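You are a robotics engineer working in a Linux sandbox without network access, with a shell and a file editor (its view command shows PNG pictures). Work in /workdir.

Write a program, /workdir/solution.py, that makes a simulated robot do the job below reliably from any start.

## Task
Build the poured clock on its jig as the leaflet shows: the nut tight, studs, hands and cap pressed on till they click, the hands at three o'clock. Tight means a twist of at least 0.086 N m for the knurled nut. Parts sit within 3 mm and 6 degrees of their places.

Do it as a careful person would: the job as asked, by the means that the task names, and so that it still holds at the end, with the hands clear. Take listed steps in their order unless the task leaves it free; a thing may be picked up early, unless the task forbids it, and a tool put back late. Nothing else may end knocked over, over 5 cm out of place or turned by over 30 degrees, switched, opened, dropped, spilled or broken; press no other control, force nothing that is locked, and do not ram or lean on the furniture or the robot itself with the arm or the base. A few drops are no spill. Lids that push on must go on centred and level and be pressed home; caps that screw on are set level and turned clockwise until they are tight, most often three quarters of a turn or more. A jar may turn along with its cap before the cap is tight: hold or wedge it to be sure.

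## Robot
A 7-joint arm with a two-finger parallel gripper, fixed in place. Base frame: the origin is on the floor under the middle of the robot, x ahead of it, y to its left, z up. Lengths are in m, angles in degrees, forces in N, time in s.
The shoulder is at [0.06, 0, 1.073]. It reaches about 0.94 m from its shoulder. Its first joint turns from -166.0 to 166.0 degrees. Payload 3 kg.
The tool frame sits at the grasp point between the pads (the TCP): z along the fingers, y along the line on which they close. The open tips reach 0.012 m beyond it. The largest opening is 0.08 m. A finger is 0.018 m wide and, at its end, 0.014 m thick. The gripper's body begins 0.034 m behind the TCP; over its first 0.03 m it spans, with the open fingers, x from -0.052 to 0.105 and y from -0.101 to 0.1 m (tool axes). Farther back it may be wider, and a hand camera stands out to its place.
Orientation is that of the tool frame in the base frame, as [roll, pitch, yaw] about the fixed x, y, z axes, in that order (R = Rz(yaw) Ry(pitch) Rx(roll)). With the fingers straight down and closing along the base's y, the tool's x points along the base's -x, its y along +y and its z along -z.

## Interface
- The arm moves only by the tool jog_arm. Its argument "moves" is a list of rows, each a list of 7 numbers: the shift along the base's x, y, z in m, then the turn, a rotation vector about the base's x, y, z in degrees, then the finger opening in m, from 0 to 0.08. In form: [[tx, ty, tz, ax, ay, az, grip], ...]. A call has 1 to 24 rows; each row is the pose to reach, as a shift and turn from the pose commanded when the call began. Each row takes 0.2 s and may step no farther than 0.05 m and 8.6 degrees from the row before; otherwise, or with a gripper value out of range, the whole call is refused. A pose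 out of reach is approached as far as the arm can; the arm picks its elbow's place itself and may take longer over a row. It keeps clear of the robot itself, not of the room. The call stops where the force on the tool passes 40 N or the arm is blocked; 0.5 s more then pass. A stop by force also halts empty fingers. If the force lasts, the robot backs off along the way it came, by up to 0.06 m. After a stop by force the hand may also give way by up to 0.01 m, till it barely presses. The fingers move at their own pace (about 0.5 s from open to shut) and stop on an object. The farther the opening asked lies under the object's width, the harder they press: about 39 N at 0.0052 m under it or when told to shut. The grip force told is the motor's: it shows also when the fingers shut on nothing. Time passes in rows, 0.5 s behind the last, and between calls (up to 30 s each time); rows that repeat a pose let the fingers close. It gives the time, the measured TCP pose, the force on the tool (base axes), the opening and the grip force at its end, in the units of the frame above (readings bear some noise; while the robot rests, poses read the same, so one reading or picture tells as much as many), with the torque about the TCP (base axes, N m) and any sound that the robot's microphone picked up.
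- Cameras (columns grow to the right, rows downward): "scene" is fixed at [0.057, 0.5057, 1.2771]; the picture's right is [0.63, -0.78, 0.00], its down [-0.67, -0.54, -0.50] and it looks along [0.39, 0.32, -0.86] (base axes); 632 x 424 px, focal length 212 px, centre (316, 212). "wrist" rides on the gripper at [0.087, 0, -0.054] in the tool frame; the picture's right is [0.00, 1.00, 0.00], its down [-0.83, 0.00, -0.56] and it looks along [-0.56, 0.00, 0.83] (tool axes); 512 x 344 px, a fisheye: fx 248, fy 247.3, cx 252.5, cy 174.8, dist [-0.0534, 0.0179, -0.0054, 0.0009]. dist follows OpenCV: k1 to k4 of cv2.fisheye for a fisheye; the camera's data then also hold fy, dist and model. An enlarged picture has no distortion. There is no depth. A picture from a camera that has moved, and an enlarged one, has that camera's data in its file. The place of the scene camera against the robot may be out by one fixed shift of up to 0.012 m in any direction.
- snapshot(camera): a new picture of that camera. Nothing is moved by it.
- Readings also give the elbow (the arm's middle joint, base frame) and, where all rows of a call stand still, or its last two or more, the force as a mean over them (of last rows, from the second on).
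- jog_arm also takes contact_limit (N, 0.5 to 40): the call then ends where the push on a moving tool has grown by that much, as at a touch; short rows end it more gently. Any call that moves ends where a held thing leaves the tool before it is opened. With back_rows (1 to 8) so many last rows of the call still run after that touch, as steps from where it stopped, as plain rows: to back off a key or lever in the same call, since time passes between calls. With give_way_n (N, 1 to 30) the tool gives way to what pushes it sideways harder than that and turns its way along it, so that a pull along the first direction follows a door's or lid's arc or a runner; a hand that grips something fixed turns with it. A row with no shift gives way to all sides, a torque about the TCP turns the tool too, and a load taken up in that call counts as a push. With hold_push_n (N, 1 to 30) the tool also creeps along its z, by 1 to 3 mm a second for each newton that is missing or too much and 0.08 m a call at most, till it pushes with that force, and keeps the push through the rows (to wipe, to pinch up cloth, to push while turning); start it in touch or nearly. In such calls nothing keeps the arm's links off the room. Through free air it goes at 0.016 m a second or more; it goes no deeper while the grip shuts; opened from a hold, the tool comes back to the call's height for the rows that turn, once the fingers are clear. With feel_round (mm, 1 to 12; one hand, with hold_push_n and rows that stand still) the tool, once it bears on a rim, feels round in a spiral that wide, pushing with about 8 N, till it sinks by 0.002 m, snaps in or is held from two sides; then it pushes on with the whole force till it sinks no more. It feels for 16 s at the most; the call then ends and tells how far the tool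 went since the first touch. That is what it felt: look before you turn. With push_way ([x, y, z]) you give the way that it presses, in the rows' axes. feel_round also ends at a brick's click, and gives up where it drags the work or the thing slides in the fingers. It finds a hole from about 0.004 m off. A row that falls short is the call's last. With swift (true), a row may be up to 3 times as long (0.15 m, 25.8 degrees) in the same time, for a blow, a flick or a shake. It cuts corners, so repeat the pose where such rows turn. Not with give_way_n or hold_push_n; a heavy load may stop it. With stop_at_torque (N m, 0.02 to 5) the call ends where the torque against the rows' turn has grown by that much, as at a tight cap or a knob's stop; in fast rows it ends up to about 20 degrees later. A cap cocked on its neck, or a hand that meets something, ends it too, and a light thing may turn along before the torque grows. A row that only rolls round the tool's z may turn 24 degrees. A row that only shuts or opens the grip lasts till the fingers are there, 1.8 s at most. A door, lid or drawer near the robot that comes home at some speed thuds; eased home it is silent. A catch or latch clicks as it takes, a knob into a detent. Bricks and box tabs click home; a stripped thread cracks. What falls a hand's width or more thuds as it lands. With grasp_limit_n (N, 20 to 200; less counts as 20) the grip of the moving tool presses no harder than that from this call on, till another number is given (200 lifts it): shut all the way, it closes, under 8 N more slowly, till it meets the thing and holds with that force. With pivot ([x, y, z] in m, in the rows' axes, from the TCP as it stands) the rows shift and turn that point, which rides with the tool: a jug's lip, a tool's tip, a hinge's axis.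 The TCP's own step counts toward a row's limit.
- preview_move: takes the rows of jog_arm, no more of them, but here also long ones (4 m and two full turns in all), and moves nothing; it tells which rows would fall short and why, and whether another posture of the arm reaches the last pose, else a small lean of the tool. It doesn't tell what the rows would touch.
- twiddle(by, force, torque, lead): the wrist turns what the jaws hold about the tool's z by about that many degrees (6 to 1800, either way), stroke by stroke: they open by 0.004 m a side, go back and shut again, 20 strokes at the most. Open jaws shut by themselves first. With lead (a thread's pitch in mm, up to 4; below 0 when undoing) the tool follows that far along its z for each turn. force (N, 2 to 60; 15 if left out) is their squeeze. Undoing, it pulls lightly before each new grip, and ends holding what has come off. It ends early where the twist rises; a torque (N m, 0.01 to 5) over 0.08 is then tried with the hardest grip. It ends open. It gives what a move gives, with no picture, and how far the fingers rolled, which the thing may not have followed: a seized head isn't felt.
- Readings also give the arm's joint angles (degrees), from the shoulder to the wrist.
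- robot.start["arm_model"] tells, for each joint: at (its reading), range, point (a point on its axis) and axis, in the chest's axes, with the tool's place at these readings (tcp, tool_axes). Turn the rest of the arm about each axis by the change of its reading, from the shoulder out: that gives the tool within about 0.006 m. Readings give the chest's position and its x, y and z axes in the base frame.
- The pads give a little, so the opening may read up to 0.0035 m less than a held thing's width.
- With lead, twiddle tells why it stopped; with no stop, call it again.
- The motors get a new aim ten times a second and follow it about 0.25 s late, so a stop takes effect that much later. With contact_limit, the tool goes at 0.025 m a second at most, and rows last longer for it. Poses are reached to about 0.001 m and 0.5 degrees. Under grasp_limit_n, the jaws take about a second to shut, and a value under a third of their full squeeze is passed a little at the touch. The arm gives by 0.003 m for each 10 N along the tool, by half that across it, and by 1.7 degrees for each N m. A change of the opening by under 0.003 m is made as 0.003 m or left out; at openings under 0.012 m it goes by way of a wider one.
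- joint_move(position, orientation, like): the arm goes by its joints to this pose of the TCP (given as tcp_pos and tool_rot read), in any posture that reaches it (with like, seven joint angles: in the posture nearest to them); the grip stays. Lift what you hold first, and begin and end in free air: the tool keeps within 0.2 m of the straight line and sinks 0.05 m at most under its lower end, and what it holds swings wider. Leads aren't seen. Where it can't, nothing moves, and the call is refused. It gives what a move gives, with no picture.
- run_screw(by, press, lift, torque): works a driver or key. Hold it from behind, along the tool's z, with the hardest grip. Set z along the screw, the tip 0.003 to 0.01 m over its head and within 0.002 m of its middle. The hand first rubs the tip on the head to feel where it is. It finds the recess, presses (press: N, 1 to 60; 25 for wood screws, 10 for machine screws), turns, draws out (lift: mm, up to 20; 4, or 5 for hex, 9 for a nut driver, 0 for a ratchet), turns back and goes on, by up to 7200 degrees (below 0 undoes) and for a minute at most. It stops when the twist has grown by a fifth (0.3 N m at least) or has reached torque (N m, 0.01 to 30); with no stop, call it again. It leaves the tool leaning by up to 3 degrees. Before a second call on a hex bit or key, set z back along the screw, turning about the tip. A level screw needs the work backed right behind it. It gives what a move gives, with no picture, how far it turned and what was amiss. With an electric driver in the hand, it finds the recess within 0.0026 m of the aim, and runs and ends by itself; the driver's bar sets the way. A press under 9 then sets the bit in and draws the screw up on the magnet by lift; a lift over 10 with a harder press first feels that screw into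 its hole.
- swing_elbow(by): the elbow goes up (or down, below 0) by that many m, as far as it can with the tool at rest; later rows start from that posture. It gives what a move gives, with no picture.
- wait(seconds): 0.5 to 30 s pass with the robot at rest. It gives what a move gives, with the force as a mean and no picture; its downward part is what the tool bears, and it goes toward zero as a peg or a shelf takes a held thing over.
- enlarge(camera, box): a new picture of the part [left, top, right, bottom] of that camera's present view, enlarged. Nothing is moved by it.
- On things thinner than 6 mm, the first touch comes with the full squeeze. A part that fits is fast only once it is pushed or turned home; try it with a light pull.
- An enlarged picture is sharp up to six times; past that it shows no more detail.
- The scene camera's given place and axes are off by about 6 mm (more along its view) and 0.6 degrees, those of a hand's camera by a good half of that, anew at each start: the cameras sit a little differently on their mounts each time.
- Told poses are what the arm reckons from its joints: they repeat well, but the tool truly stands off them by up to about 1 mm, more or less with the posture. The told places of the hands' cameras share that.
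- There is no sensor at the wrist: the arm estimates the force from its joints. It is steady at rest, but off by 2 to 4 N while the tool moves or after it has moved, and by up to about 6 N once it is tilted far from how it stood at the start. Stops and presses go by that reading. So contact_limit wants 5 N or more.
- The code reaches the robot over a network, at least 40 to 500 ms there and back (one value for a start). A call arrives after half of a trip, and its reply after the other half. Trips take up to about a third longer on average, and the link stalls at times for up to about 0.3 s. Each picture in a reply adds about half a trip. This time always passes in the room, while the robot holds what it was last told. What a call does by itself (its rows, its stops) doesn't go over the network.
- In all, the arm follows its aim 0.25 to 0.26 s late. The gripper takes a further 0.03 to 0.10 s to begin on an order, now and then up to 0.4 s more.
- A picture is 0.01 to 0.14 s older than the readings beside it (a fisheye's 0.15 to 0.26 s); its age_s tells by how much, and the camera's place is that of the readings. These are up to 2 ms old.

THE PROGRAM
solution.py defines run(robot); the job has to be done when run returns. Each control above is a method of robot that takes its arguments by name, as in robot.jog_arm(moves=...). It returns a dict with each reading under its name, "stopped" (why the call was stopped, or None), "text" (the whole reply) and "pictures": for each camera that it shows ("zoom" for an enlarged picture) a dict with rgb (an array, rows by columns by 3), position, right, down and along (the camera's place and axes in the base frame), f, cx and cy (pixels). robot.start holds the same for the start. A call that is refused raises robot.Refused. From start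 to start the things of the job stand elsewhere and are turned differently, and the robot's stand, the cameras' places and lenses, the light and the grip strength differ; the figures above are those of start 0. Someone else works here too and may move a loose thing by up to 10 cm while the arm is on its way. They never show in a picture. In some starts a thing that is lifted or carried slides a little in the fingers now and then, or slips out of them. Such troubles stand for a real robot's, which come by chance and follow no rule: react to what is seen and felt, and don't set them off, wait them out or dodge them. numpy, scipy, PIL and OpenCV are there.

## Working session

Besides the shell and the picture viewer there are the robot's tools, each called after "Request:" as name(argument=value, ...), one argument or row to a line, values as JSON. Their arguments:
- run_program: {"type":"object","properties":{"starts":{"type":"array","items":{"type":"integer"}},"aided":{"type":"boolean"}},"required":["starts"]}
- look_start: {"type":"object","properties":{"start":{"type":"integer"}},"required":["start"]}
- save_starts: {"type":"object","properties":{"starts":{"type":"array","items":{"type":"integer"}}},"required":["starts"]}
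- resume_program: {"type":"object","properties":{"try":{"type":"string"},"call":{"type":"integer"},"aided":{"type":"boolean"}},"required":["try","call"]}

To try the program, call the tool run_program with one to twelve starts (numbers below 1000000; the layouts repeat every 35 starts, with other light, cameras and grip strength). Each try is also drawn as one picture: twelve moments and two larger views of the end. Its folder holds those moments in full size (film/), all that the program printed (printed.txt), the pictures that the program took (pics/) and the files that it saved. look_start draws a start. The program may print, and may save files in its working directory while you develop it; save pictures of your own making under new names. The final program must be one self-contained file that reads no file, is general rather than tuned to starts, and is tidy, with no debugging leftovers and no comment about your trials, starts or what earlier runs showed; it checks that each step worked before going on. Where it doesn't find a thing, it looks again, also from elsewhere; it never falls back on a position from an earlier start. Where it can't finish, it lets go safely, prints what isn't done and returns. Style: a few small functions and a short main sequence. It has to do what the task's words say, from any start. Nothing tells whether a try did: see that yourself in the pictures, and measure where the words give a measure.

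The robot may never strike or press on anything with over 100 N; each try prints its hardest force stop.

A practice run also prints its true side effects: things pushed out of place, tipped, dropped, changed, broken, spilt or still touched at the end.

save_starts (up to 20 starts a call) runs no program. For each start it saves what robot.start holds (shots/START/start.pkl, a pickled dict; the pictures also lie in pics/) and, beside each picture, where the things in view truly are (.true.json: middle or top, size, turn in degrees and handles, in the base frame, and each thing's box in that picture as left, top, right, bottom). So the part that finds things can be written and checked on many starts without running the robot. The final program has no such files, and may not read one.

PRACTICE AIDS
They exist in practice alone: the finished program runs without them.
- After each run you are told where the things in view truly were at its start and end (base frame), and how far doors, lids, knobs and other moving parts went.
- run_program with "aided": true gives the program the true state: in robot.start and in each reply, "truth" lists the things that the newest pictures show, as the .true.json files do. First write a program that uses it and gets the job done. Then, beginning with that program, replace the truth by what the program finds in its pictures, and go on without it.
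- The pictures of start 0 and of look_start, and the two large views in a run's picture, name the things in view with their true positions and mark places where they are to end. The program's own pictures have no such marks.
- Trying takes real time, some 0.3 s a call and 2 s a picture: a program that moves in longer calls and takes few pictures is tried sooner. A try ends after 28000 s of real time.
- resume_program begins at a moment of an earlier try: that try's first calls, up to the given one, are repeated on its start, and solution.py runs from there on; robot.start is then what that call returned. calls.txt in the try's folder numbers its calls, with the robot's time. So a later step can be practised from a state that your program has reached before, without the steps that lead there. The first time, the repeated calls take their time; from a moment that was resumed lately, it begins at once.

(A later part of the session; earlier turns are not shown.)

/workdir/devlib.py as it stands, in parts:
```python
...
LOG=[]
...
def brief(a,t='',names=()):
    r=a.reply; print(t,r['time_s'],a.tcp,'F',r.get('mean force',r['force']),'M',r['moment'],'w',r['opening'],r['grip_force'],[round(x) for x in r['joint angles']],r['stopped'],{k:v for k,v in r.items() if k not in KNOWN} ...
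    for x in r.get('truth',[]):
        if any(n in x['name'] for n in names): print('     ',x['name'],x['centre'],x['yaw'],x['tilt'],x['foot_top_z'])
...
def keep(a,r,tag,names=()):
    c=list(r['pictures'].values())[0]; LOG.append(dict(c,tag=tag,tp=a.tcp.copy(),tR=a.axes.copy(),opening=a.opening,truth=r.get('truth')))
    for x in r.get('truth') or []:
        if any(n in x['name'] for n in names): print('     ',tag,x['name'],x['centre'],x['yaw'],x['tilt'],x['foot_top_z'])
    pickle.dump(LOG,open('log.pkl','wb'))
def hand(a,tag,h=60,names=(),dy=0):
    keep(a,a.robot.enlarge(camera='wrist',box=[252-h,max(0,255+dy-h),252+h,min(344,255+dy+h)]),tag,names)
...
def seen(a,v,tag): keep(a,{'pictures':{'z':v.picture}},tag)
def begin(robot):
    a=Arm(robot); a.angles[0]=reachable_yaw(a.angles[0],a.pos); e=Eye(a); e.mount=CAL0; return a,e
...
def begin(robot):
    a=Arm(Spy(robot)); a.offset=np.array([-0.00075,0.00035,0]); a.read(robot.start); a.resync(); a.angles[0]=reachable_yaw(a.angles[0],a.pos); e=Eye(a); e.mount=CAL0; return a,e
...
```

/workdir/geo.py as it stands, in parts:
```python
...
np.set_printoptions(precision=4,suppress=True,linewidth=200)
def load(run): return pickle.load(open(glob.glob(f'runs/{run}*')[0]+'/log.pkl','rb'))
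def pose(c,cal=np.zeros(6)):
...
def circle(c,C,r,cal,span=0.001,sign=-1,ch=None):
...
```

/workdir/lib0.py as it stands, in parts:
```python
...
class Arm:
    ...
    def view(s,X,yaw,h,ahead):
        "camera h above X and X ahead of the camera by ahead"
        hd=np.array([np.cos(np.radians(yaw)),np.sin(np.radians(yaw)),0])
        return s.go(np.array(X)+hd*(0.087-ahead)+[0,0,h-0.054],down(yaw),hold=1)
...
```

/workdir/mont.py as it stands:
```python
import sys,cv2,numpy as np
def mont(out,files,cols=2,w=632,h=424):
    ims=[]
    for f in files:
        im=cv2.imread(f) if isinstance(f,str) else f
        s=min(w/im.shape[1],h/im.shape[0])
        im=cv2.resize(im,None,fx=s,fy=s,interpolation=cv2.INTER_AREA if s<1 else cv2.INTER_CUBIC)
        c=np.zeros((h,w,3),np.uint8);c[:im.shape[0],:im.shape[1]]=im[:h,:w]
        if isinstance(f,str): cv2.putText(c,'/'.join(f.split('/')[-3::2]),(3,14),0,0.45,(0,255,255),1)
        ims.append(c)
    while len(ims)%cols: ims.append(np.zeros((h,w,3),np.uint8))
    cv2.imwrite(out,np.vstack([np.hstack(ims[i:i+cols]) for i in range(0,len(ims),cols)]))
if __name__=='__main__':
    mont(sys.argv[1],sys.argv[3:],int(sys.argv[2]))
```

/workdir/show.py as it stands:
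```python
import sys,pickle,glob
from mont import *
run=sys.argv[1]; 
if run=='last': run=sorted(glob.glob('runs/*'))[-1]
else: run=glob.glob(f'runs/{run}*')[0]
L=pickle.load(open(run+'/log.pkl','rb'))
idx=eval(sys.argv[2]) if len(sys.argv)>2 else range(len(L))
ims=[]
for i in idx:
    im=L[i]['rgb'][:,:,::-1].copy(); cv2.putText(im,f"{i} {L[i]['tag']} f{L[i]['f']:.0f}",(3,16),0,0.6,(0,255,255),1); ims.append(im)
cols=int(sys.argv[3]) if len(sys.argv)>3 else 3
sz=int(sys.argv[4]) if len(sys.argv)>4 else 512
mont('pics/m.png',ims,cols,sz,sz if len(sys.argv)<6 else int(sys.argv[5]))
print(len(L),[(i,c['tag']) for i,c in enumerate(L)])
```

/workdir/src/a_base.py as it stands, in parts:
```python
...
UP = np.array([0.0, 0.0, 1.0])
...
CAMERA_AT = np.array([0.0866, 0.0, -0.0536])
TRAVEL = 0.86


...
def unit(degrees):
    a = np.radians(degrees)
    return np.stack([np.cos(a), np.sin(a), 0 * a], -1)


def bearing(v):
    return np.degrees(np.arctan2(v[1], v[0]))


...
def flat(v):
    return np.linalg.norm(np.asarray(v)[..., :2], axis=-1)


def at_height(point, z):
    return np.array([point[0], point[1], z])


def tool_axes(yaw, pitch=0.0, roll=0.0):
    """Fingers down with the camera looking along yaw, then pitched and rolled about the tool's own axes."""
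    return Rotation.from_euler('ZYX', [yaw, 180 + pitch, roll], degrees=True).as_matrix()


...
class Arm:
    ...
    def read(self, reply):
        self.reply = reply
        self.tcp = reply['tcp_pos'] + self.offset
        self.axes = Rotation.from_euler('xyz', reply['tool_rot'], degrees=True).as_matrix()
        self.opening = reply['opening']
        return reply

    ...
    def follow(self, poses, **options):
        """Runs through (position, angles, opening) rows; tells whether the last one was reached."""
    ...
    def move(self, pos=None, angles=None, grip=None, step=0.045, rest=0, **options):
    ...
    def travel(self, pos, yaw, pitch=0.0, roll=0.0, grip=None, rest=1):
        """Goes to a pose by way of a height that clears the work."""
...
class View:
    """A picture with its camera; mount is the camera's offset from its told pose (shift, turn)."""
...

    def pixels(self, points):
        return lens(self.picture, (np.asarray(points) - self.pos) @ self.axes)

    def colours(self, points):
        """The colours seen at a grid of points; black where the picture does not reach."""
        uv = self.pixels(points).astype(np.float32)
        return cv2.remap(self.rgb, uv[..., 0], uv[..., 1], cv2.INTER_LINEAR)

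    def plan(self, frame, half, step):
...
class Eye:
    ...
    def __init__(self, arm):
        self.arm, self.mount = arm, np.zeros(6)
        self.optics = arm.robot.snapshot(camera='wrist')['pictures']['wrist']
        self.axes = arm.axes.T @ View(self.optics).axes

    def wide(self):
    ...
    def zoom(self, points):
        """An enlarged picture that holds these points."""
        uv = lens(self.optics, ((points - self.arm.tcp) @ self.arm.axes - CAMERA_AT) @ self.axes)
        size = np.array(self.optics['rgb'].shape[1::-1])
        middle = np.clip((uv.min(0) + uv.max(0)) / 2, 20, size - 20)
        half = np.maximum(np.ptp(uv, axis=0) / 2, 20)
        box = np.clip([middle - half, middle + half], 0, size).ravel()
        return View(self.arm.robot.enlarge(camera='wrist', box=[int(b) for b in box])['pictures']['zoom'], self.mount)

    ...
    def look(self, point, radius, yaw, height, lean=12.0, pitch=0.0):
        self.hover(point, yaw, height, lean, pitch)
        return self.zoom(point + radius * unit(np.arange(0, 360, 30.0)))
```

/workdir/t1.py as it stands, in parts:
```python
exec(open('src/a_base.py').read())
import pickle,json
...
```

View /workdir/pics/m.png

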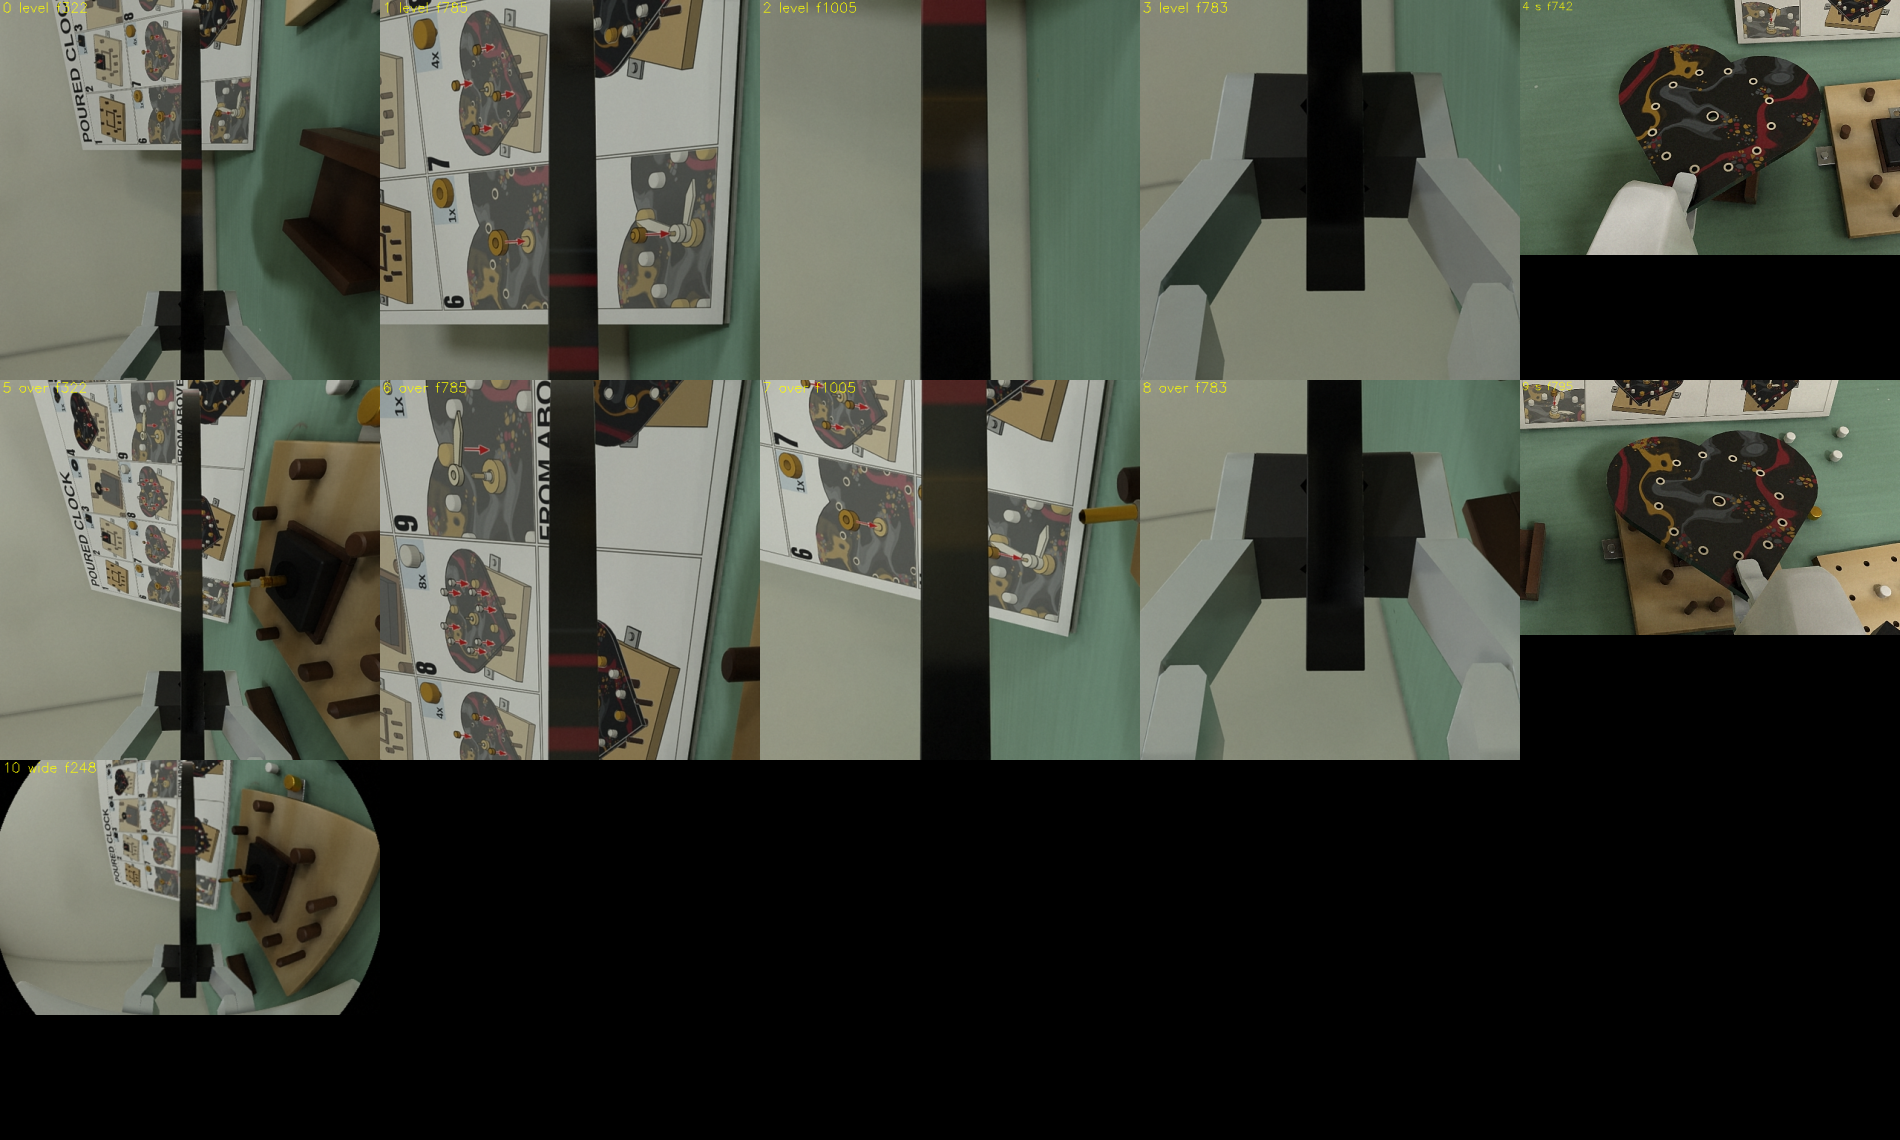

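```bash
cd /workdir; python3 - <<'E'
s=open('src/a_base.py').read()
s=s.replace("""TRAVEL = 0.86
""","""CAMERA_AXES = np.array([[0.0, -0.827, -0.5622], [1.0, 0.0, 0.0], [0.0, -0.5622, 0.827]])
TRAVEL = 0.86
""")
s=s.replace("""        self.axes = arm.axes.T @ View(self.optics).axes
""","")
s=s.replace("- CAMERA_AT) @ self.axes)","- CAMERA_AT) @ CAMERA_AXES)")
s=s.replace("""    def pixels(self, points):""","""    def tool(self):
        \"\"\"Place and axes of the tool when the picture was taken.\"\"\"
        pos, axes = self.told
        return pos - axes @ CAMERA_AXES.T @ CAMERA_AT, axes @ CAMERA_AXES.T

    def pixels(self, points):""")
open('src/a_base.py','w').write(s)
E
cat > src/b_fit.py <<'E'


# ---------------------------------------------------------------- fitting outlines

def disc(radius, *heights, at=(0.0, 0.0)):
    """Corners of a disc, or with two heights of a cylinder."""
    return np.concatenate([radius * unit(np.arange(0, 360, 10.0)) + [*at, z] for z in heights])


def block(xs, ys, zs):
    return np.array([[x, y, z] for x in xs for y in ys for z in zs])


def placed(solids, pos, axes=np.eye(3)):
    return [pos + solid @ axes.T for solid in solids]


def turned(*rotvec):
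    return cv2.Rodrigues(np.radians(rotvec))[0]


def rim_marks(view, solids, covers):
    """Marks along the solids' joint outline: their weights on all corners, and their outward normals."""
    pixels = [view.pixels(solid).astype(np.float32) for solid in [*solids, *covers]]
    hulls = [cv2.convexHull(uv, returnPoints=False)[:, 0] for uv in pixels]
    firsts = np.cumsum([0] + [len(solid) for solid in solids])
    size = np.array(view.rgb.shape[1::-1])
    weights, normals = [], []
    for k in range(len(solids)):
        a, b = hulls[k], np.roll(hulls[k], -1)
        sides = pixels[k][b] - pixels[k][a]
        ends = np.cumsum(flat(sides))
        spots = np.linspace(0, ends[-1], int(np.clip(ends[-1] / 4, 24, 300)), endpoint=False)
        side = np.searchsorted(ends, spots, side='right')
        share = 1 - (ends[side] - spots) / flat(sides)[side]
        uv = pixels[k][a[side]] + share[:, None] * sides[side]
        free = np.all((uv > 3) & (uv < size - 4), axis=1)
        for other in set(range(len(pixels))) - {k}:
            free &= [cv2.pointPolygonTest(pixels[other][hulls[other]], (x, y), True) < -2 for x, y in uv.tolist()]
        mix = np.zeros((len(spots), firsts[-1]))
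        mix[np.arange(len(spots)), firsts[k] + a[side]] = 1 - share
        mix[np.arange(len(spots)), firsts[k] + b[side]] = share
        weights.append(mix[free])
        normals.append((sides[side] / flat(sides)[side, None] @ [[0, -1], [1, 0]])[free])
    return np.concatenate(weights), np.concatenate(normals)


def trace(view, solids, covers, shade, reach):
    """The edges that the picture shows within reach of an outline; shade is higher inside than outside."""
    mix, normals = rim_marks(view, solids, covers)
    points = mix @ np.concatenate(solids)
    scale = (points - view.pos) @ view.axes[:, 2] / view.picture['f']
    steps = np.linspace(-1, 1, 41) * np.maximum(reach / scale, 3)[:, None]
    uv = view.pixels(points)
    lines = uv[:, None] + steps[..., None] * normals[:, None]
    strips = [lines + shift * normals[:, None, ::-1] * [1, -1] for shift in (-1.5, 0, 1.5)]
    values = shade(np.mean([view.sample(strip) for strip in strips], axis=0))
    drop = -ndimage.gaussian_filter1d(values, 1.5, axis=1, order=1) * (1 - 0.5 * np.linspace(-1, 1, 41) ** 2)
    near = np.abs(np.arange(41) - drop.argmax(1)[:, None]) < 5
    peak = np.maximum(drop - drop.max(1, keepdims=True) / 2, 0) * near + 1e-12
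    found = uv + normals * ((peak * steps).sum(1) / peak.sum(1))[:, None]
    contrast = np.clip((drop * near).sum(1) / 0.15, 0, 1)
    return Record(view=view, mix=mix, pull=normals * scale[:, None], found=found, contrast=contrast)


def fit(views, model, values, shade, spread, reaches=(0.003, 0.001, 0.0006), covers=()):
    """Fits model(values), a list of convex solids, to the pictures; spread tells how far each value may stray.

    Gives the values and the share of the outline that was seen in its place."""
    first = values = np.array(values, float)

    def gaps(trial):
        corners = np.concatenate(model(trial))
        return np.concatenate([((t.view.pixels(t.mix @ corners) - t.found) * t.pull).sum(1) for t in traces])

    for reach in reaches:
        traces = [trace(view, model(values), covers, shade, reach) for view in views]
        contrast = np.concatenate([t.contrast for t in traces])
        if len(contrast) < 10:
            return values, 0.0
        slopes = np.array([(gaps(values + d) - gaps(values)) * 100 for d in np.diag(spread) / 100]).T
        gap, change = gaps(values), np.zeros(len(values))
        for leeway in reach * np.array([1, 0.5, 0.3, 0.2, 0.15, 0.15]):
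            trust = (contrast / (1 + ((gap + slopes @ change) / leeway) ** 2) ** 2)[:, None] * slopes / 0.0005 ** 2
            change = -np.linalg.solve(trust.T @ slopes + np.eye(len(values)), trust.T @ gap + (values - first) / spread)
        values = values + change * spread
    return values, np.mean(contrast * (np.abs(gaps(values)) < 0.0003))


def light(rgb):
    return np.log(rgb.mean(-1) + 15)


def dark(rgb):
    return -light(rgb)
E
python3 - <<'E'
s=open('/workdir/src/a_base.py').read()
s=s.replace("""        uv = self.pixels(points).astype(np.float32)
        return cv2.remap(self.rgb, uv[..., 0], uv[..., 1], cv2.INTER_LINEAR)
""","""        return self.sample(self.pixels(points))

    def sample(self, uv):
        if not uv.size:
            return np.zeros((*uv.shape[:-1], 3))
        return cv2.remap(self.rgb, uv.astype(np.float32), None, cv2.INTER_LINEAR)
""")
open('/workdir/src/a_base.py','w').write(s)
E
cat > off.py <<'E'
import glob,pickle,os
for f in sorted(glob.glob('/workdir/src/[a-y]_*.py')): exec(open(f).read())
from mont import mont
np.set_printoptions(precision=4,suppress=True,linewidth=200)
CAL0=np.load('/workdir/cal0.npy')
def load(run): return pickle.load(open(glob.glob(f'/workdir/runs/{run}*')[0]+'/log.pkl','rb'))
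def draw(view,solids,covers=(),k=1,tag=''):
    im=cv2.resize(view.rgb[:,:,::-1].astype(np.uint8),None,fx=k,fy=k)
    mix,n=rim_marks(view,solids,covers)
    for u in (view.pixels(mix@np.concatenate(solids))+.5)*k-.5: im[int(round(u[1])),int(round(u[0]))]=(255,0,255); cv2.circle(im,(int(u[0]*16),int(u[1]*16)),10,(255,0,255),-1,cv2.LINE_AA,4)
    for c in covers: cv2.polylines(im,[(cv2.convexHull(view.pixels(c).astype(np.float32))*k).astype(int)],True,(255,255,0))
    cv2.putText(im,tag,(3,16),0,0.6,(0,255,255),1)
    return im
E
cat > t2.py <<'E'
from off import *
L=load('014')
HEART=np.concatenate([disc(0.0625,-0.004,0.004,at=(s*0.04419,0.02919)) for s in (-1,1)]+[np.array([[0,-0.10339,-0.004],[0,-0.10339,0.004]])])
ims=[]
for idx in ([0],[1,3],[1,2,3],[5],[6,8],[6,7,8]):
    V=[View(L[i],CAL0) for i in idx]; p,A=V[0].tool()
    B=np.array([-A[:,0]*np.sign(-A[:,0]@np.cross(A[:,2],UP)),A[:,2],A[:,1]*np.sign(A[2,1])]).T
    def model(v): return placed([HEART+[0,0.083,0]],p+B@v[:3],B@turned(*v[3:]))
    v,q=fit(V,model,np.zeros(6),dark,[0.002,0.004,0.001,1,1,5],(0.006,0.003,0.001,0.0006))
    hole=p+B@v[:3]+B@turned(*v[3:])@[0,0.083,0]; R=B@turned(*v[3:])
    print(idx,v[:3]*1e3,v[3:],round(q,2),'hole in hand',(hole-p)@B*1e3,'centre',hole-0.00585*R[:,1],bearing(R[:,0]).round(2))
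    if len(idx)==3: ims+=[draw(w,model(v)) for w in V]
mont('pics/m.png',ims,3,512,512)
E
python3 t2.py
```

```text
[0] [ 0.5085  4.8117 -0.3377] [ 0.115   0.0384 -1.0862] 0.93 hole in hand [ 2.082  87.7965 -0.1717] centre [0.1577 0.68   0.8613] -61.85
[1, 3] [-0.6437  0.6525 -0.2836] [ 0.1145  0.0493 -0.63  ] 0.92 hole in hand [ 0.269  83.6471 -0.1182] centre [0.1534 0.6795 0.8621] -61.41
[1, 2, 3] [-0.5493  0.6159 -0.28  ] [ 0.1087  0.0451 -0.6363] 0.9 hole in hand [ 0.3725 83.6104 -0.1228] centre [0.1534 0.6794 0.8621] -61.41
[5] [-0.3878  3.3004 -0.3583] [ 0.1076  0.0534 -0.7156] 0.9 hole in hand [ 0.6489 86.2936 -0.2029] centre [0.3048 0.5167 0.8458] -46.07
[6, 8] [-0.4256  0.5565 -0.2652] [ 0.066   0.0686 -0.4914] 0.85 hole in hand [ 0.2863 83.5532 -0.17  ] centre [0.3026 0.515  0.8463] -45.86
[6, 7, 8] [-0.1255  0.4193 -0.2426] [ 0.0541  0.074  -0.3537] 0.85 hole in hand [ 0.387  83.4175 -0.1645] centre [0.3026 0.5148 0.8463] -45.72
```

View /workdir/pics/m.png

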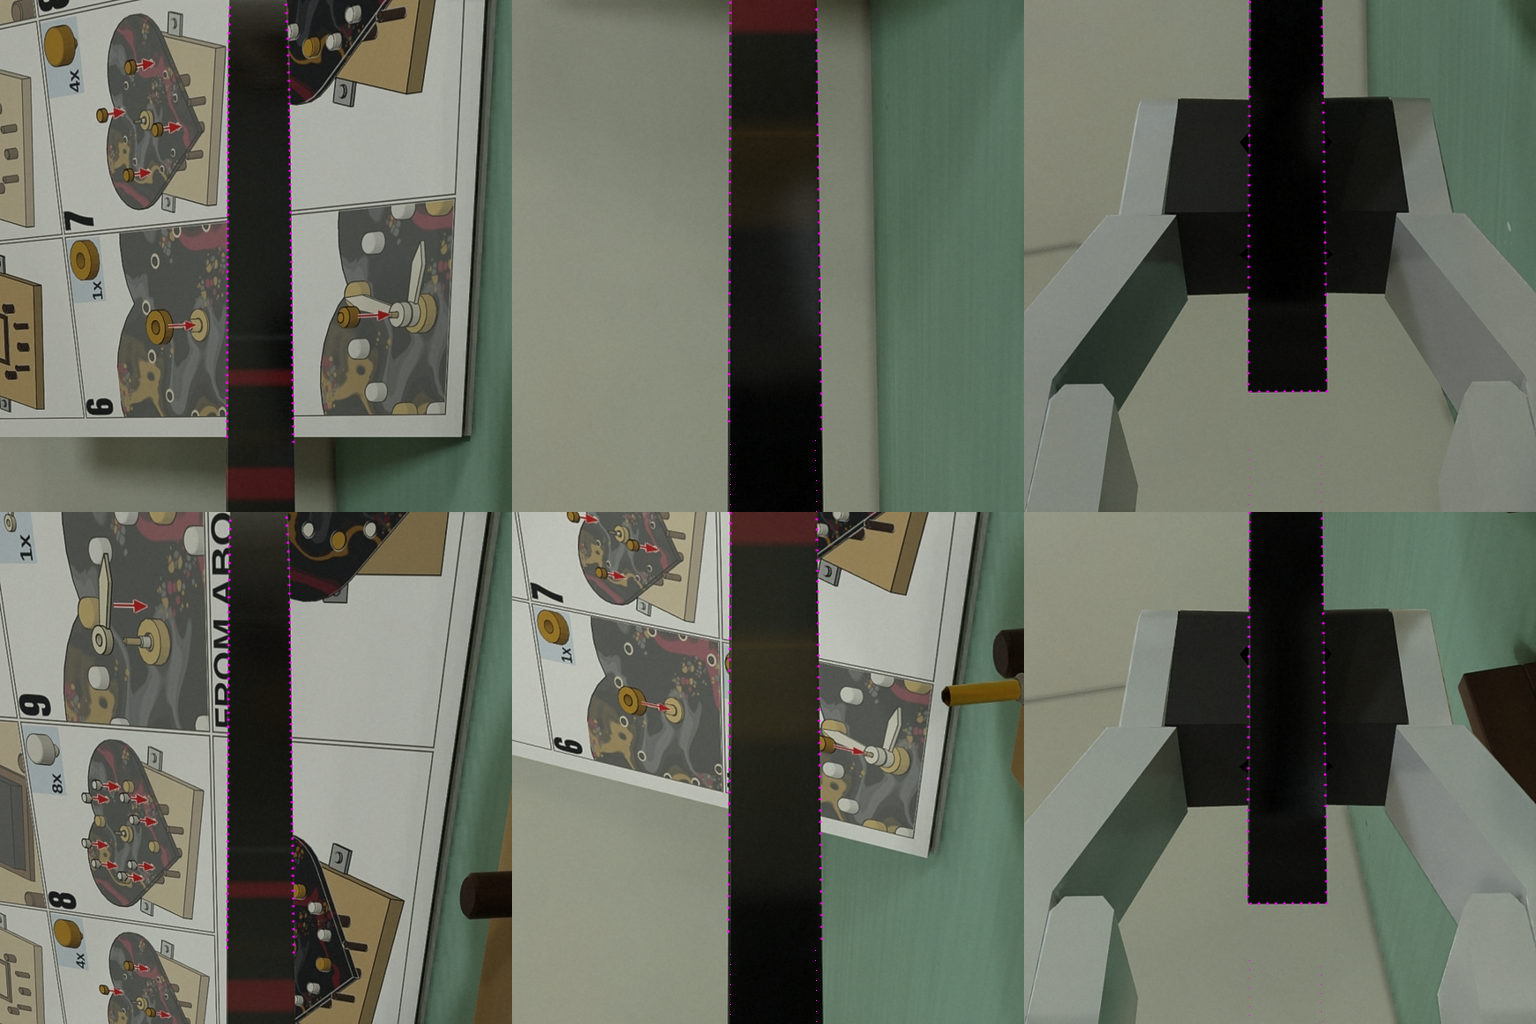

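```bash
cd /workdir; tail -2 runs/014*/calls.txt; cat > t3.py <<'E'
from off import *
SP=[disc(0.0017,0.8035,0.815),disc(0.00275,0.796,0.8025),disc(0.004,0.787,0.794)]
ims=[]
for run,i in (('013',1),('013',8)):
    v=View(load(run)[i],CAL0)
    m=lambda p: placed([block((-.028,.028),(-.028,.028),(.763,.7735))],[p[0],p[1],0],turned(0,0,p[2]))
    p,q=fit([v],m,[0.3069,0.5192,-45],dark,[0.003,0.003,3]); print(p,q); ims.append(draw(v,m(p)))
    m=lambda p: placed(SP,[p[0],p[1],0])
    p,q=fit([v],m,[0.3069,0.5192],light,[0.003,0.003]); print(p,q); ims.append(draw(v,m(p)))
mont('pics/m.png',ims,2,700,700)
E
python3 t3.py
cat > x4.py <<'E'
HEART=np.concatenate([disc(0.0625,-0.004,0.004,at=(s*0.04419,0.02919)) for s in (-1,1)]+[np.array([[0,-0.10339,-0.004],[0,-0.10339,0.004]])])
def run(robot):
    a,e=begin(robot); N=('heart',); a.angles=np.array([135,0,80.]); a.grip=0; robot=a.robot
    def shot(t):
        brief(a,t); keep(a,robot.enlarge(camera='wrist',box=[170,80,370,330]),t,N)
    V=[]
    for box in ([192,0,312,110],[192,220,312,340]):
        keep(a,robot.enlarge(camera='wrist',box=box),'in'); V.append(View(LOG[-1],CAL0))
    p,A=V[0].tool(); B=np.array([A[:,0]*np.sign(A[:,0]@np.cross(A[:,2],UP)),A[:,2],A[:,1]*np.sign(A[2,1])]).T
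    def model(v): return placed([HEART+[0,0.083,0]],p+B@v[:3],B@turned(*v[3:]))
    v,q=fit(V,model,np.zeros(6),dark,[0.002,0.004,0.001,1,1,5],(0.006,0.003,0.001,0.0006))
    hole=p+B@v[:3]+B@turned(*v[3:])@[0,0.083,0]; h=(hole-p)@A; print(v,q,h)
    S=np.array([0.3072,0.5196,0])
    def pose(z,s,w,back=0):
        ang=np.array([135-v[5],0,90-s]); return at_height(S,z)-tool_axes(*ang)@h-back*unit(45),ang,w
    a.move(*pose(0.828,10,0),step=0.005,rest=2); shot('above')
    a.follow([pose(0.828-0.0215*k/16,10+6*max(0,k-3)/13,0) for k in list(range(1,17))+[16]]); shot('on')
    a.follow([pose(0.8065,16,w) for w in (0.012,0.012,0.016,0.02,0.02)]); shot('ajar')
    a.follow([pose(0.8065,16,w) for w in list(np.linspace(0.024,0.06,10))+[0.06]]); shot('open')
    a.move(*pose(0.8065,16,0.08,0.045),step=0.004,rest=1); shot('back')
    a.move(a.pos+0.08*UP); seen(a,e.look(at_height(S,0.785),0.11,135,0.22),'top'); a.move(rest=1); brief(a,'end',N)
E
cat src/a_base.py src/b_fit.py devlib.py x4.py > solution.py
```

```text
60 105.8 s snapshot
61 107.2 s jog_arm
[  0.3064   0.5194 -44.949 ] 0.5317763662100077
[0.307  0.5193] 1.0
[  0.308    0.5195 -45.0085] 0.5549959848881619
[0.3074 0.5195] 0.96875
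```

View /workdir/pics/m.png

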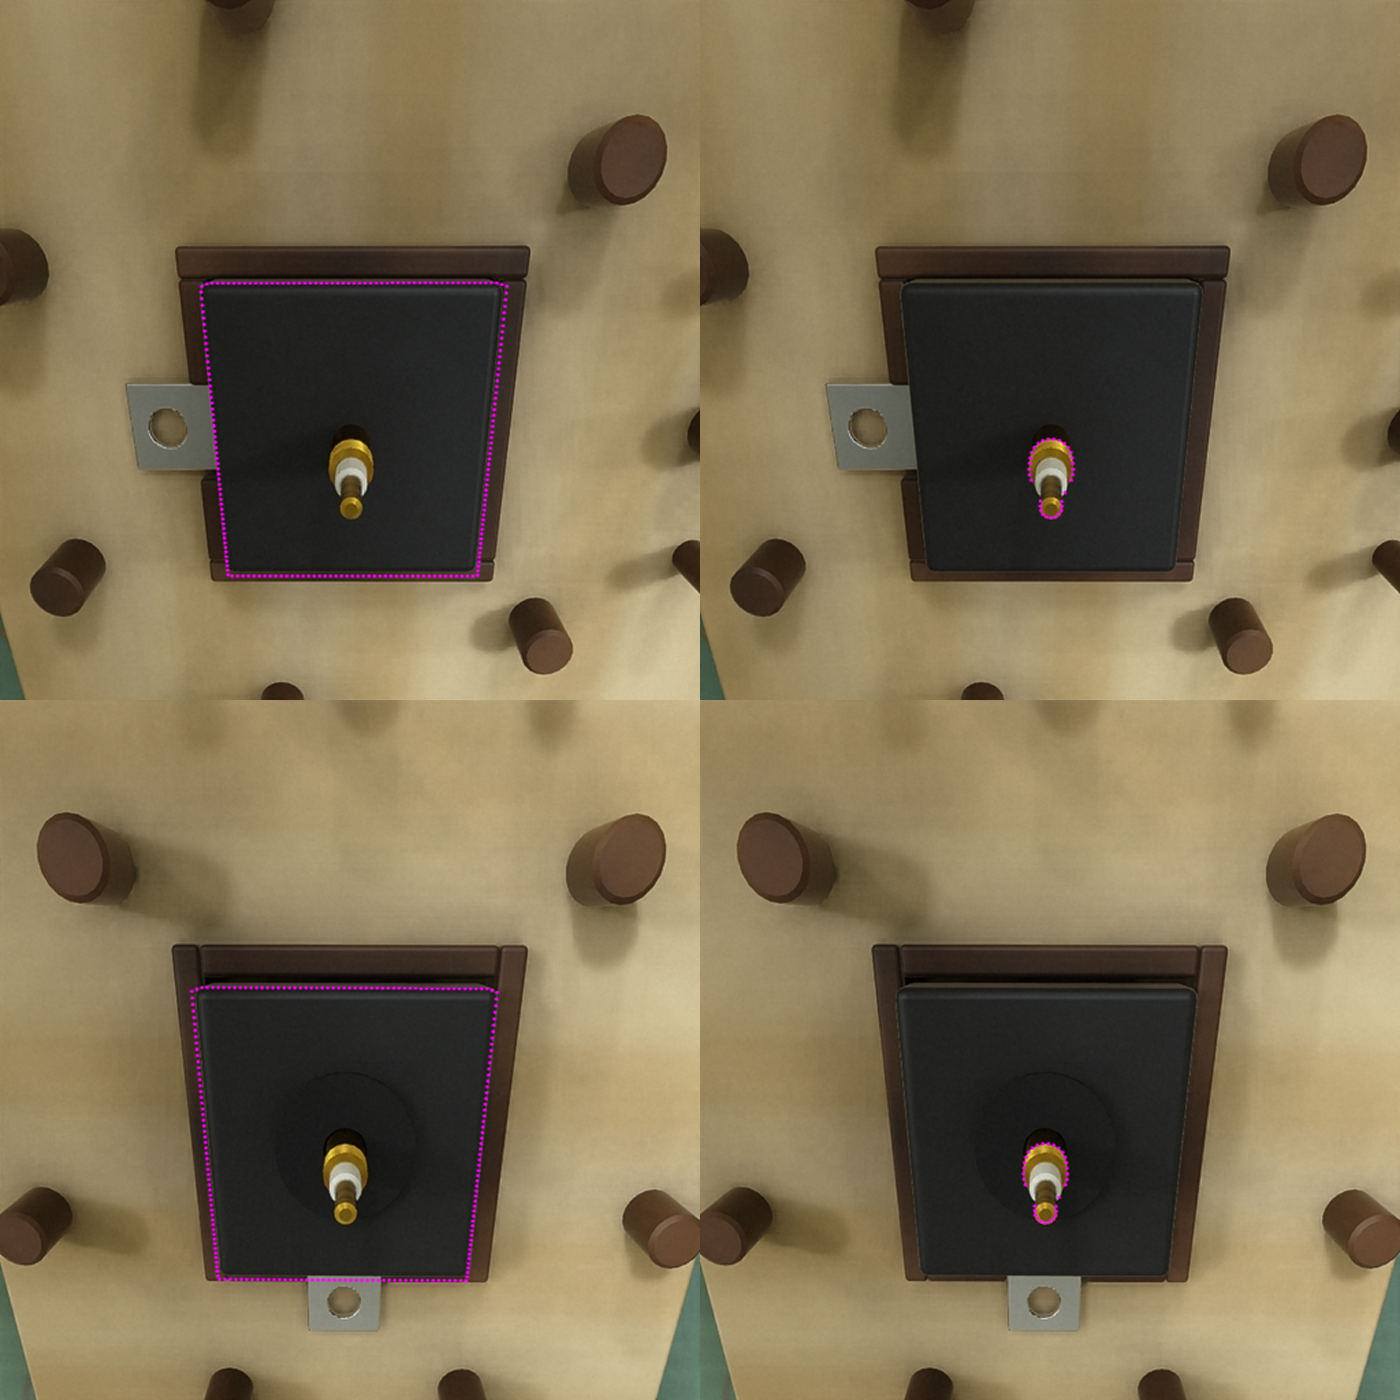

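Request:
resume_program(
  try="014_start0",
  call=61,
  aided=true,
)

```text
start 0: the program ran to its end; ended at 132 s after 17 calls; force stops 0; side effects: none; picture: runs/015_start0/film.png
truly, at the start (base frame, m): clock movement middle [0.196, 0.361, 0.769], turned 120.0 degrees; heart clock face middle [0.145, 0.674, 0.776], turned -61.0 degrees; rubber washer middle [0.422, 0.179, 0.758], turned 131.0 degrees; brass washer middle [0.461, 0.133, 0.758], turned 131.0 degrees; gold hour stud middle [0.373, 0.443, 0.752], turned -68.0 degrees; gold hour stud middle [0.424, 0.426, 0.748], turned -3.0 degrees; gold hour stud middle [0.381, 0.284, 0.755], turned 138.0 degrees; gold hour stud middle [0.406, 0.261, 0.755], turned 138.0 degrees; white hour stud middle [0.411, 0.461, 0.748], turned 143.0 degrees; white hour stud middle [0.379, 0.33, 0.755], turned 138.0 degrees; white hour stud middle [0.403, 0.308, 0.755], turned 138.0 degrees; white hour stud middle [0.428, 0.286, 0.755], turned 138.0 degrees; white hour stud middle [0.516, 0.438, 0.748], turned -48.0 degrees; white hour stud middle [0.505, 0.496, 0.748], turned -2.0 degrees; white hour stud middle [0.557, 0.446, 0.748], turned 76.0 degrees; white hour stud middle [0.45, 0.311, 0.755], turned 138.0 degrees
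truly, at the end (base frame, m): clock movement middle [0.315, 0.526, 0.787], turned -45.0 degrees; heart clock face middle [0.303, 0.515, 0.781], turned -46.0 degrees; gold hour stud middle [0.373, 0.443, 0.752], turned -68.0 degrees; gold hour stud middle [0.424, 0.426, 0.748], turned -3.0 degrees; white hour stud middle [0.411, 0.461, 0.748], turned 143.0 degrees; white hour stud middle [0.379, 0.33, 0.755], turned 138.0 degrees; white hour stud middle [0.516, 0.438, 0.748], turned -48.0 degrees; white hour stud middle [0.505, 0.496, 0.748], turned -2.0 degrees; face rest middle [0.148, 0.675, 0.756], turned -56.0 degrees; clock leaflet middle [0.508, 0.691, 0.873], turned -48.0 degrees; stud rack middle [0.391, 0.319, 0.747], turned -42.0 degrees
[-0.0005  0.0006 -0.0003  0.0689  0.0673 -0.5394] 0.8701903306472443 [0.0003 0.0002 0.0836]
above 110.7 [0.2494 0.4609 0.8427] F [-0.46, -0.41, 0.4] M [-0.09, 0.32, -0.12] w 0.0078 39.4 [76, 22, 3, 150, -145, 75, 85] None {}
      above heart clock face [0.305, 0.514, 0.83] -45.0 9 [0.81, 0.851]
on 115.4 [0.2508 0.4624 0.8298] F [0.0, -0.7, 0.7] M [-0.14, 0.25, -0.2] w 0.0078 39.2 [74, 22, 3, 149, -147, 68, 84] None {}
      on heart clock face [0.305, 0.515, 0.81] -45.0 15 [0.78, 0.839]
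ajar 118.1 [0.2509 0.4625 0.8296] F [-0.27, -0.92, 1.46] M [-0.03, 0.15, -0.24] w 0.0203 0.2 [74, 22, 3, 149, -147, 68, 84] None {}
      ajar heart clock face [0.305, 0.515, 0.803] -45.0 16 [0.772, 0.833]
open 121.6 [0.251  0.4626 0.8298] F [-0.2, -0.67, 1.33] M [-0.04, 0.11, -0.04] w 0.0597 0.4 [74, 22, 3, 149, -147, 68, 84] None {}
      open heart clock face [0.304, 0.515, 0.793] -45.0 9 [0.774, 0.812]
back 125.5 [0.2188 0.4307 0.8299] F [-0.2, 1.5, 0.2] M [-0.01, 0.2, -0.34] w 0.08 0.0 [76, 20, 6, 155, -142, 72, 85] None {}
      back heart clock face [0.303, 0.515, 0.781] -46.0 0 [0.777, 0.785]
end 132.3 [0.2793 0.5477 0.9516] F [-0.42, -0.96, 0.01] M [0.13, -0.02, -0.05] w 0.08 0.0 [56, 15, 13, 118, -5, 47, -63] None {}
      heart clock face [0.303, 0.515, 0.781] -46.0 0 [0.777, 0.785]
```

```bash
cd /workdir; python3 show.py last "range(len(L))" 4 450
```

```text
8 [(0, 'in'), (1, 'in'), (2, 'above'), (3, 'on'), (4, 'ajar'), (5, 'open'), (6, 'back'), (7, 'top')]
```

View /workdir/pics/m.png

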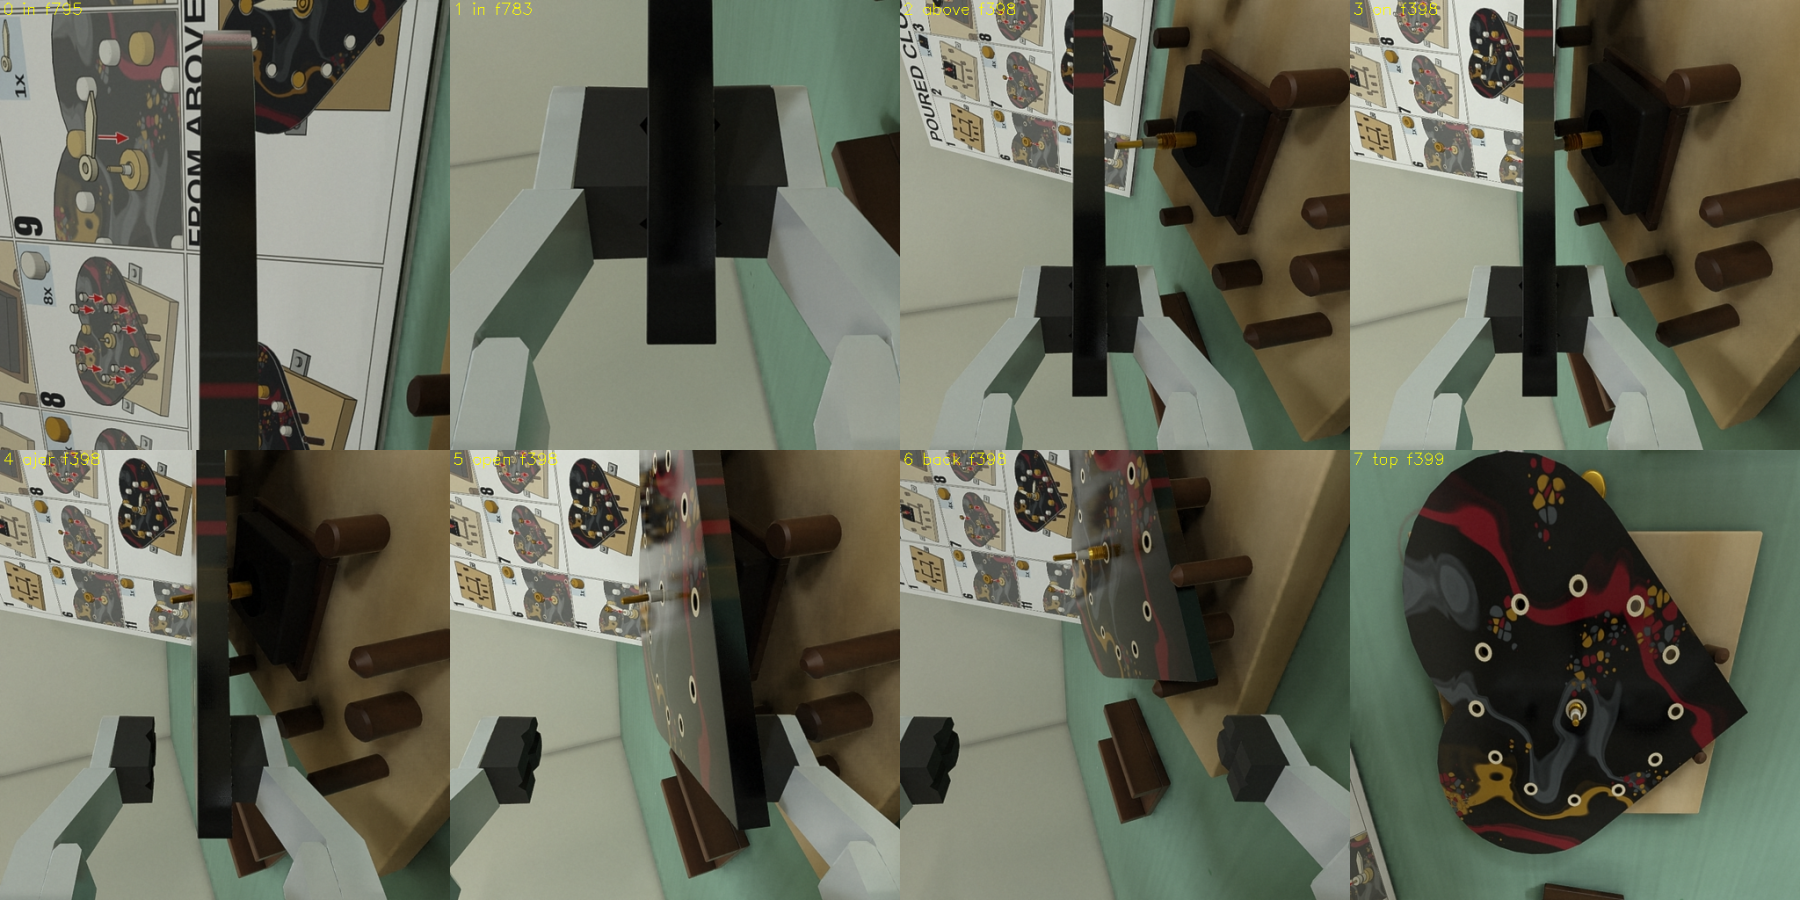

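```bash
cd /workdir; tail -1 runs/015*/calls.txt
cat > x5.py <<'E'
def run(robot):
    a,e=begin(robot); N=('brass','nut','heart'); robot=a.robot
    S=np.array([0.3072,0.5194,0]); B=np.array([0.4601,0.1333,0]); U=np.array([0.4587,0.2111,0])
    a.travel(at_height(B,0.79),41,grip=0.028); a.move(at_height(B,0.7675),step=0.005,rest=2,contact_limit=8); brief(a,'brass'); hand(a,'brass',45,N)
    a.move(grip=0.017,rest=4); brief(a,'shut'); hand(a,'shut',45,N)
    a.move(at_height(B,0.80),step=0.01,rest=1)
    a.travel(at_height(S,0.835),45); brief(a,'over'); hand(a,'over',45,N)
    if a.opening<0.018: return
    a.move(at_height(S,0.798),step=0.003,contact_limit=6); brief(a,'down'); hand(a,'down',45,N)
    a.move(grip=0.03,rest=2); hand(a,'open',45,N); a.move(at_height(S,0.86))
    a.travel(at_height(U,0.79),41,grip=0.030); a.move(at_height(U,0.7685),step=0.005,rest=2,contact_limit=8); brief(a,'nut'); hand(a,'nut',45,N)
    a.move(grip=0.0,rest=4); brief(a,'shut'); hand(a,'shut',45,N)
    a.move(at_height(U,0.80),step=0.01,rest=1)
    a.travel(at_height(S,0.835),45); brief(a,'over'); hand(a,'over',45,N)
    if a.opening<0.018: return
    a.move(at_height(S,0.80),step=0.002,contact_limit=5); brief(a,'down'); hand(a,'down',45,N)
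    r=a.read(robot.twiddle(by=360,force=15,lead=1.0)); print(r['text']); brief(a,'tw'); hand(a,'tw',45,N)
E
cat src/a_base.py src/b_fit.py devlib.py x5.py > solution.py
```

```text
78 132.3 s jog_arm
```

Request:
resume_program(
  try="015_start0",
  call=78,
  aided=true,
)

```text
start 0: the program ran to its end; ended at 207 s after 32 calls; force stops 0; side effects: none; picture: runs/016_start0/film.png
truly, at the start (base frame, m): clock movement middle [0.196, 0.361, 0.769], turned 120.0 degrees; heart clock face middle [0.145, 0.674, 0.776], turned -61.0 degrees; rubber washer middle [0.422, 0.179, 0.758], turned 131.0 degrees; brass washer middle [0.461, 0.133, 0.758], turned 131.0 degrees; gold hour stud middle [0.373, 0.443, 0.752], turned -68.0 degrees; gold hour stud middle [0.424, 0.426, 0.748], turned -3.0 degrees; gold hour stud middle [0.381, 0.284, 0.755], turned 138.0 degrees; gold hour stud middle [0.406, 0.261, 0.755], turned 138.0 degrees; white hour stud middle [0.411, 0.461, 0.748], turned 143.0 degrees; white hour stud middle [0.379, 0.33, 0.755], turned 138.0 degrees; white hour stud middle [0.403, 0.308, 0.755], turned 138.0 degrees; white hour stud middle [0.428, 0.286, 0.755], turned 138.0 degrees; white hour stud middle [0.516, 0.438, 0.748], turned -48.0 degrees; white hour stud middle [0.505, 0.496, 0.748], turned -2.0 degrees; white hour stud middle [0.557, 0.446, 0.748], turned 76.0 degrees; white hour stud middle [0.45, 0.311, 0.755], turned 138.0 degrees
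truly, at the end (base frame, m): clock movement middle [0.314, 0.527, 0.787], turned -45.0 degrees; heart clock face middle [0.303, 0.516, 0.781], turned -46.0 degrees; brass washer middle [0.308, 0.52, 0.786], turned 134.0 degrees; gold hour stud middle [0.373, 0.443, 0.752], turned -68.0 degrees; gold hour stud middle [0.424, 0.426, 0.748], turned -3.0 degrees; white hour stud middle [0.379, 0.33, 0.755], turned 138.0 degrees; white hour stud middle [0.516, 0.438, 0.748], turned -48.0 degrees; white hour stud middle [0.505, 0.496, 0.748], turned -2.0 degrees; white hour stud middle [0.557, 0.446, 0.748], turned 76.0 degrees; white hour stud middle [0.45, 0.311, 0.755], turned 138.0 degrees; knurled nut middle [0.307, 0.52, 0.797], turned 135.0 degrees; minute hand middle [0.577, 0.227, 0.76], turned -49.0 degrees; stud rack middle [0.391, 0.319, 0.747], turned -42.0 degrees; face rest middle [0.148, 0.675, 0.756], turned -56.0 degrees; clock leaflet middle [0.508, 0.691, 0.873], turned -48.0 degrees; parts board middle [0.505, 0.211, 0.75], turned -49.0 degrees
785]
      nut brass washer [0.307, 0.52, 0.786] 134.0 0 [0.785, 0.787]
      nut knurled nut [0.46, 0.211, 0.761] 131.0 0 [0.757, 0.765]
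shut 166.5 [0.4585 0.211  0.769 ] F [0.49, 0.44, 1.31] M [-0.03, 0.17, 0.06] w 0.0211 39.1 [33, 23, -4, 144, 5, 13, -16] None {}
      shut heart clock face [0.303, 0.515, 0.781] -46.0 0 [0.777, 0.785]
      shut brass washer [0.307, 0.52, 0.786] 134.0 0 [0.785, 0.787]
      shut knurled nut [0.46, 0.211, 0.761] 131.0 0 [0.757, 0.765]
over 173.7 [0.3069 0.5194 0.8355] F [-0.7, 0.8, 0.6] M [-0.13, 0.05, -0.17] w 0.0211 39.0 [60, 26, 4, 122, -4, 33, 23] None {}
      over heart clock face [0.303, 0.515, 0.781] -46.0 0 [0.777, 0.785]
      over brass washer [0.307, 0.52, 0.786] 134.0 0 [0.785, 0.787]
      over knurled nut [0.308, 0.52, 0.828] 135.0 0 [0.824, 0.832]
  # 29 jog_arm 178.6 [0.3074, 0.519, 0.8057] w 0.0211 stopped in row 18: the force on the tool changed by as much as was asked; the commanded pose now lies on the r {}
down 178.6 [0.3067 0.5193 0.8057] F [-0.4, -1.2, 0.7] M [-0.11, 0.06, -0.07] w 0.0211 39.3 [60, 30, 4, 121, -5, 30, 23] stopped in row 18: the force on the tool changed by as much as was asked; the commanded pose now lies on the row's line, as far along as the tool got {'stopped in row 18': "the force on the tool changed by as much as was asked; the commanded pose now lies on the row's line, as far along as the tool got"}
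      down heart clock face [0.303, 0.516, 0.781] -46.0 0 [0.777, 0.785]
      down brass washer [0.307, 0.52, 0.786] 134.0 0 [0.785, 0.787]
      down knurled nut [0.308, 0.52, 0.798] 135.0 0 [0.794, 0.802]
  # 31 twiddle 206.5 [0.3073, 0.5191, 0.8052] w 0.0343  {'fingers rolled': 360.0, 'strokes': 4}
time_s: 206.5
tcp_pos: [0.3073, 0.5191, 0.8052]
tool_rot: [-179.0, -0.2, -135.5]
force: [-0.3, -0.6, -0.7]
mean force: [-0.34, -0.19, -0.69]
moment: [-0.07, 0.0, -0.12]
opening: 0.0343
grip_force: 0.1
joint angles: [66.9, 29.7, -2.2, 120.8, 0.5, 30.0, 20.1]
elbow: [0.1528, 0.2091, 1.3061]
chest position: [0.0, 0.0001, 1.0731]
chest axes: [[1.0, 0.0, 0.0], [0.0, 1.0, 0.0], [0.0, 0.0, 1.0]]
fingers rolled: 360.0
strokes: 4
tw 206.5 [0.3066 0.5194 0.8052] F [-0.34, -0.19, -0.69] M [-0.07, 0.0, -0.12] w 0.0343 0.1 [67, 30, -2, 121, 0, 30, 20] None {'fingers rolled': 360.0, 'strokes': 4}
      tw heart clock face [0.303, 0.516, 0.781] -46.0 0 [0.777, 0.785]
      tw brass washer [0.308, 0.52, 0.786] 134.0 0 [0.785, 0.787]
      tw knurled nut [0.307, 0.52, 0.797] 135.0 0 [0.793, 0.801]
```

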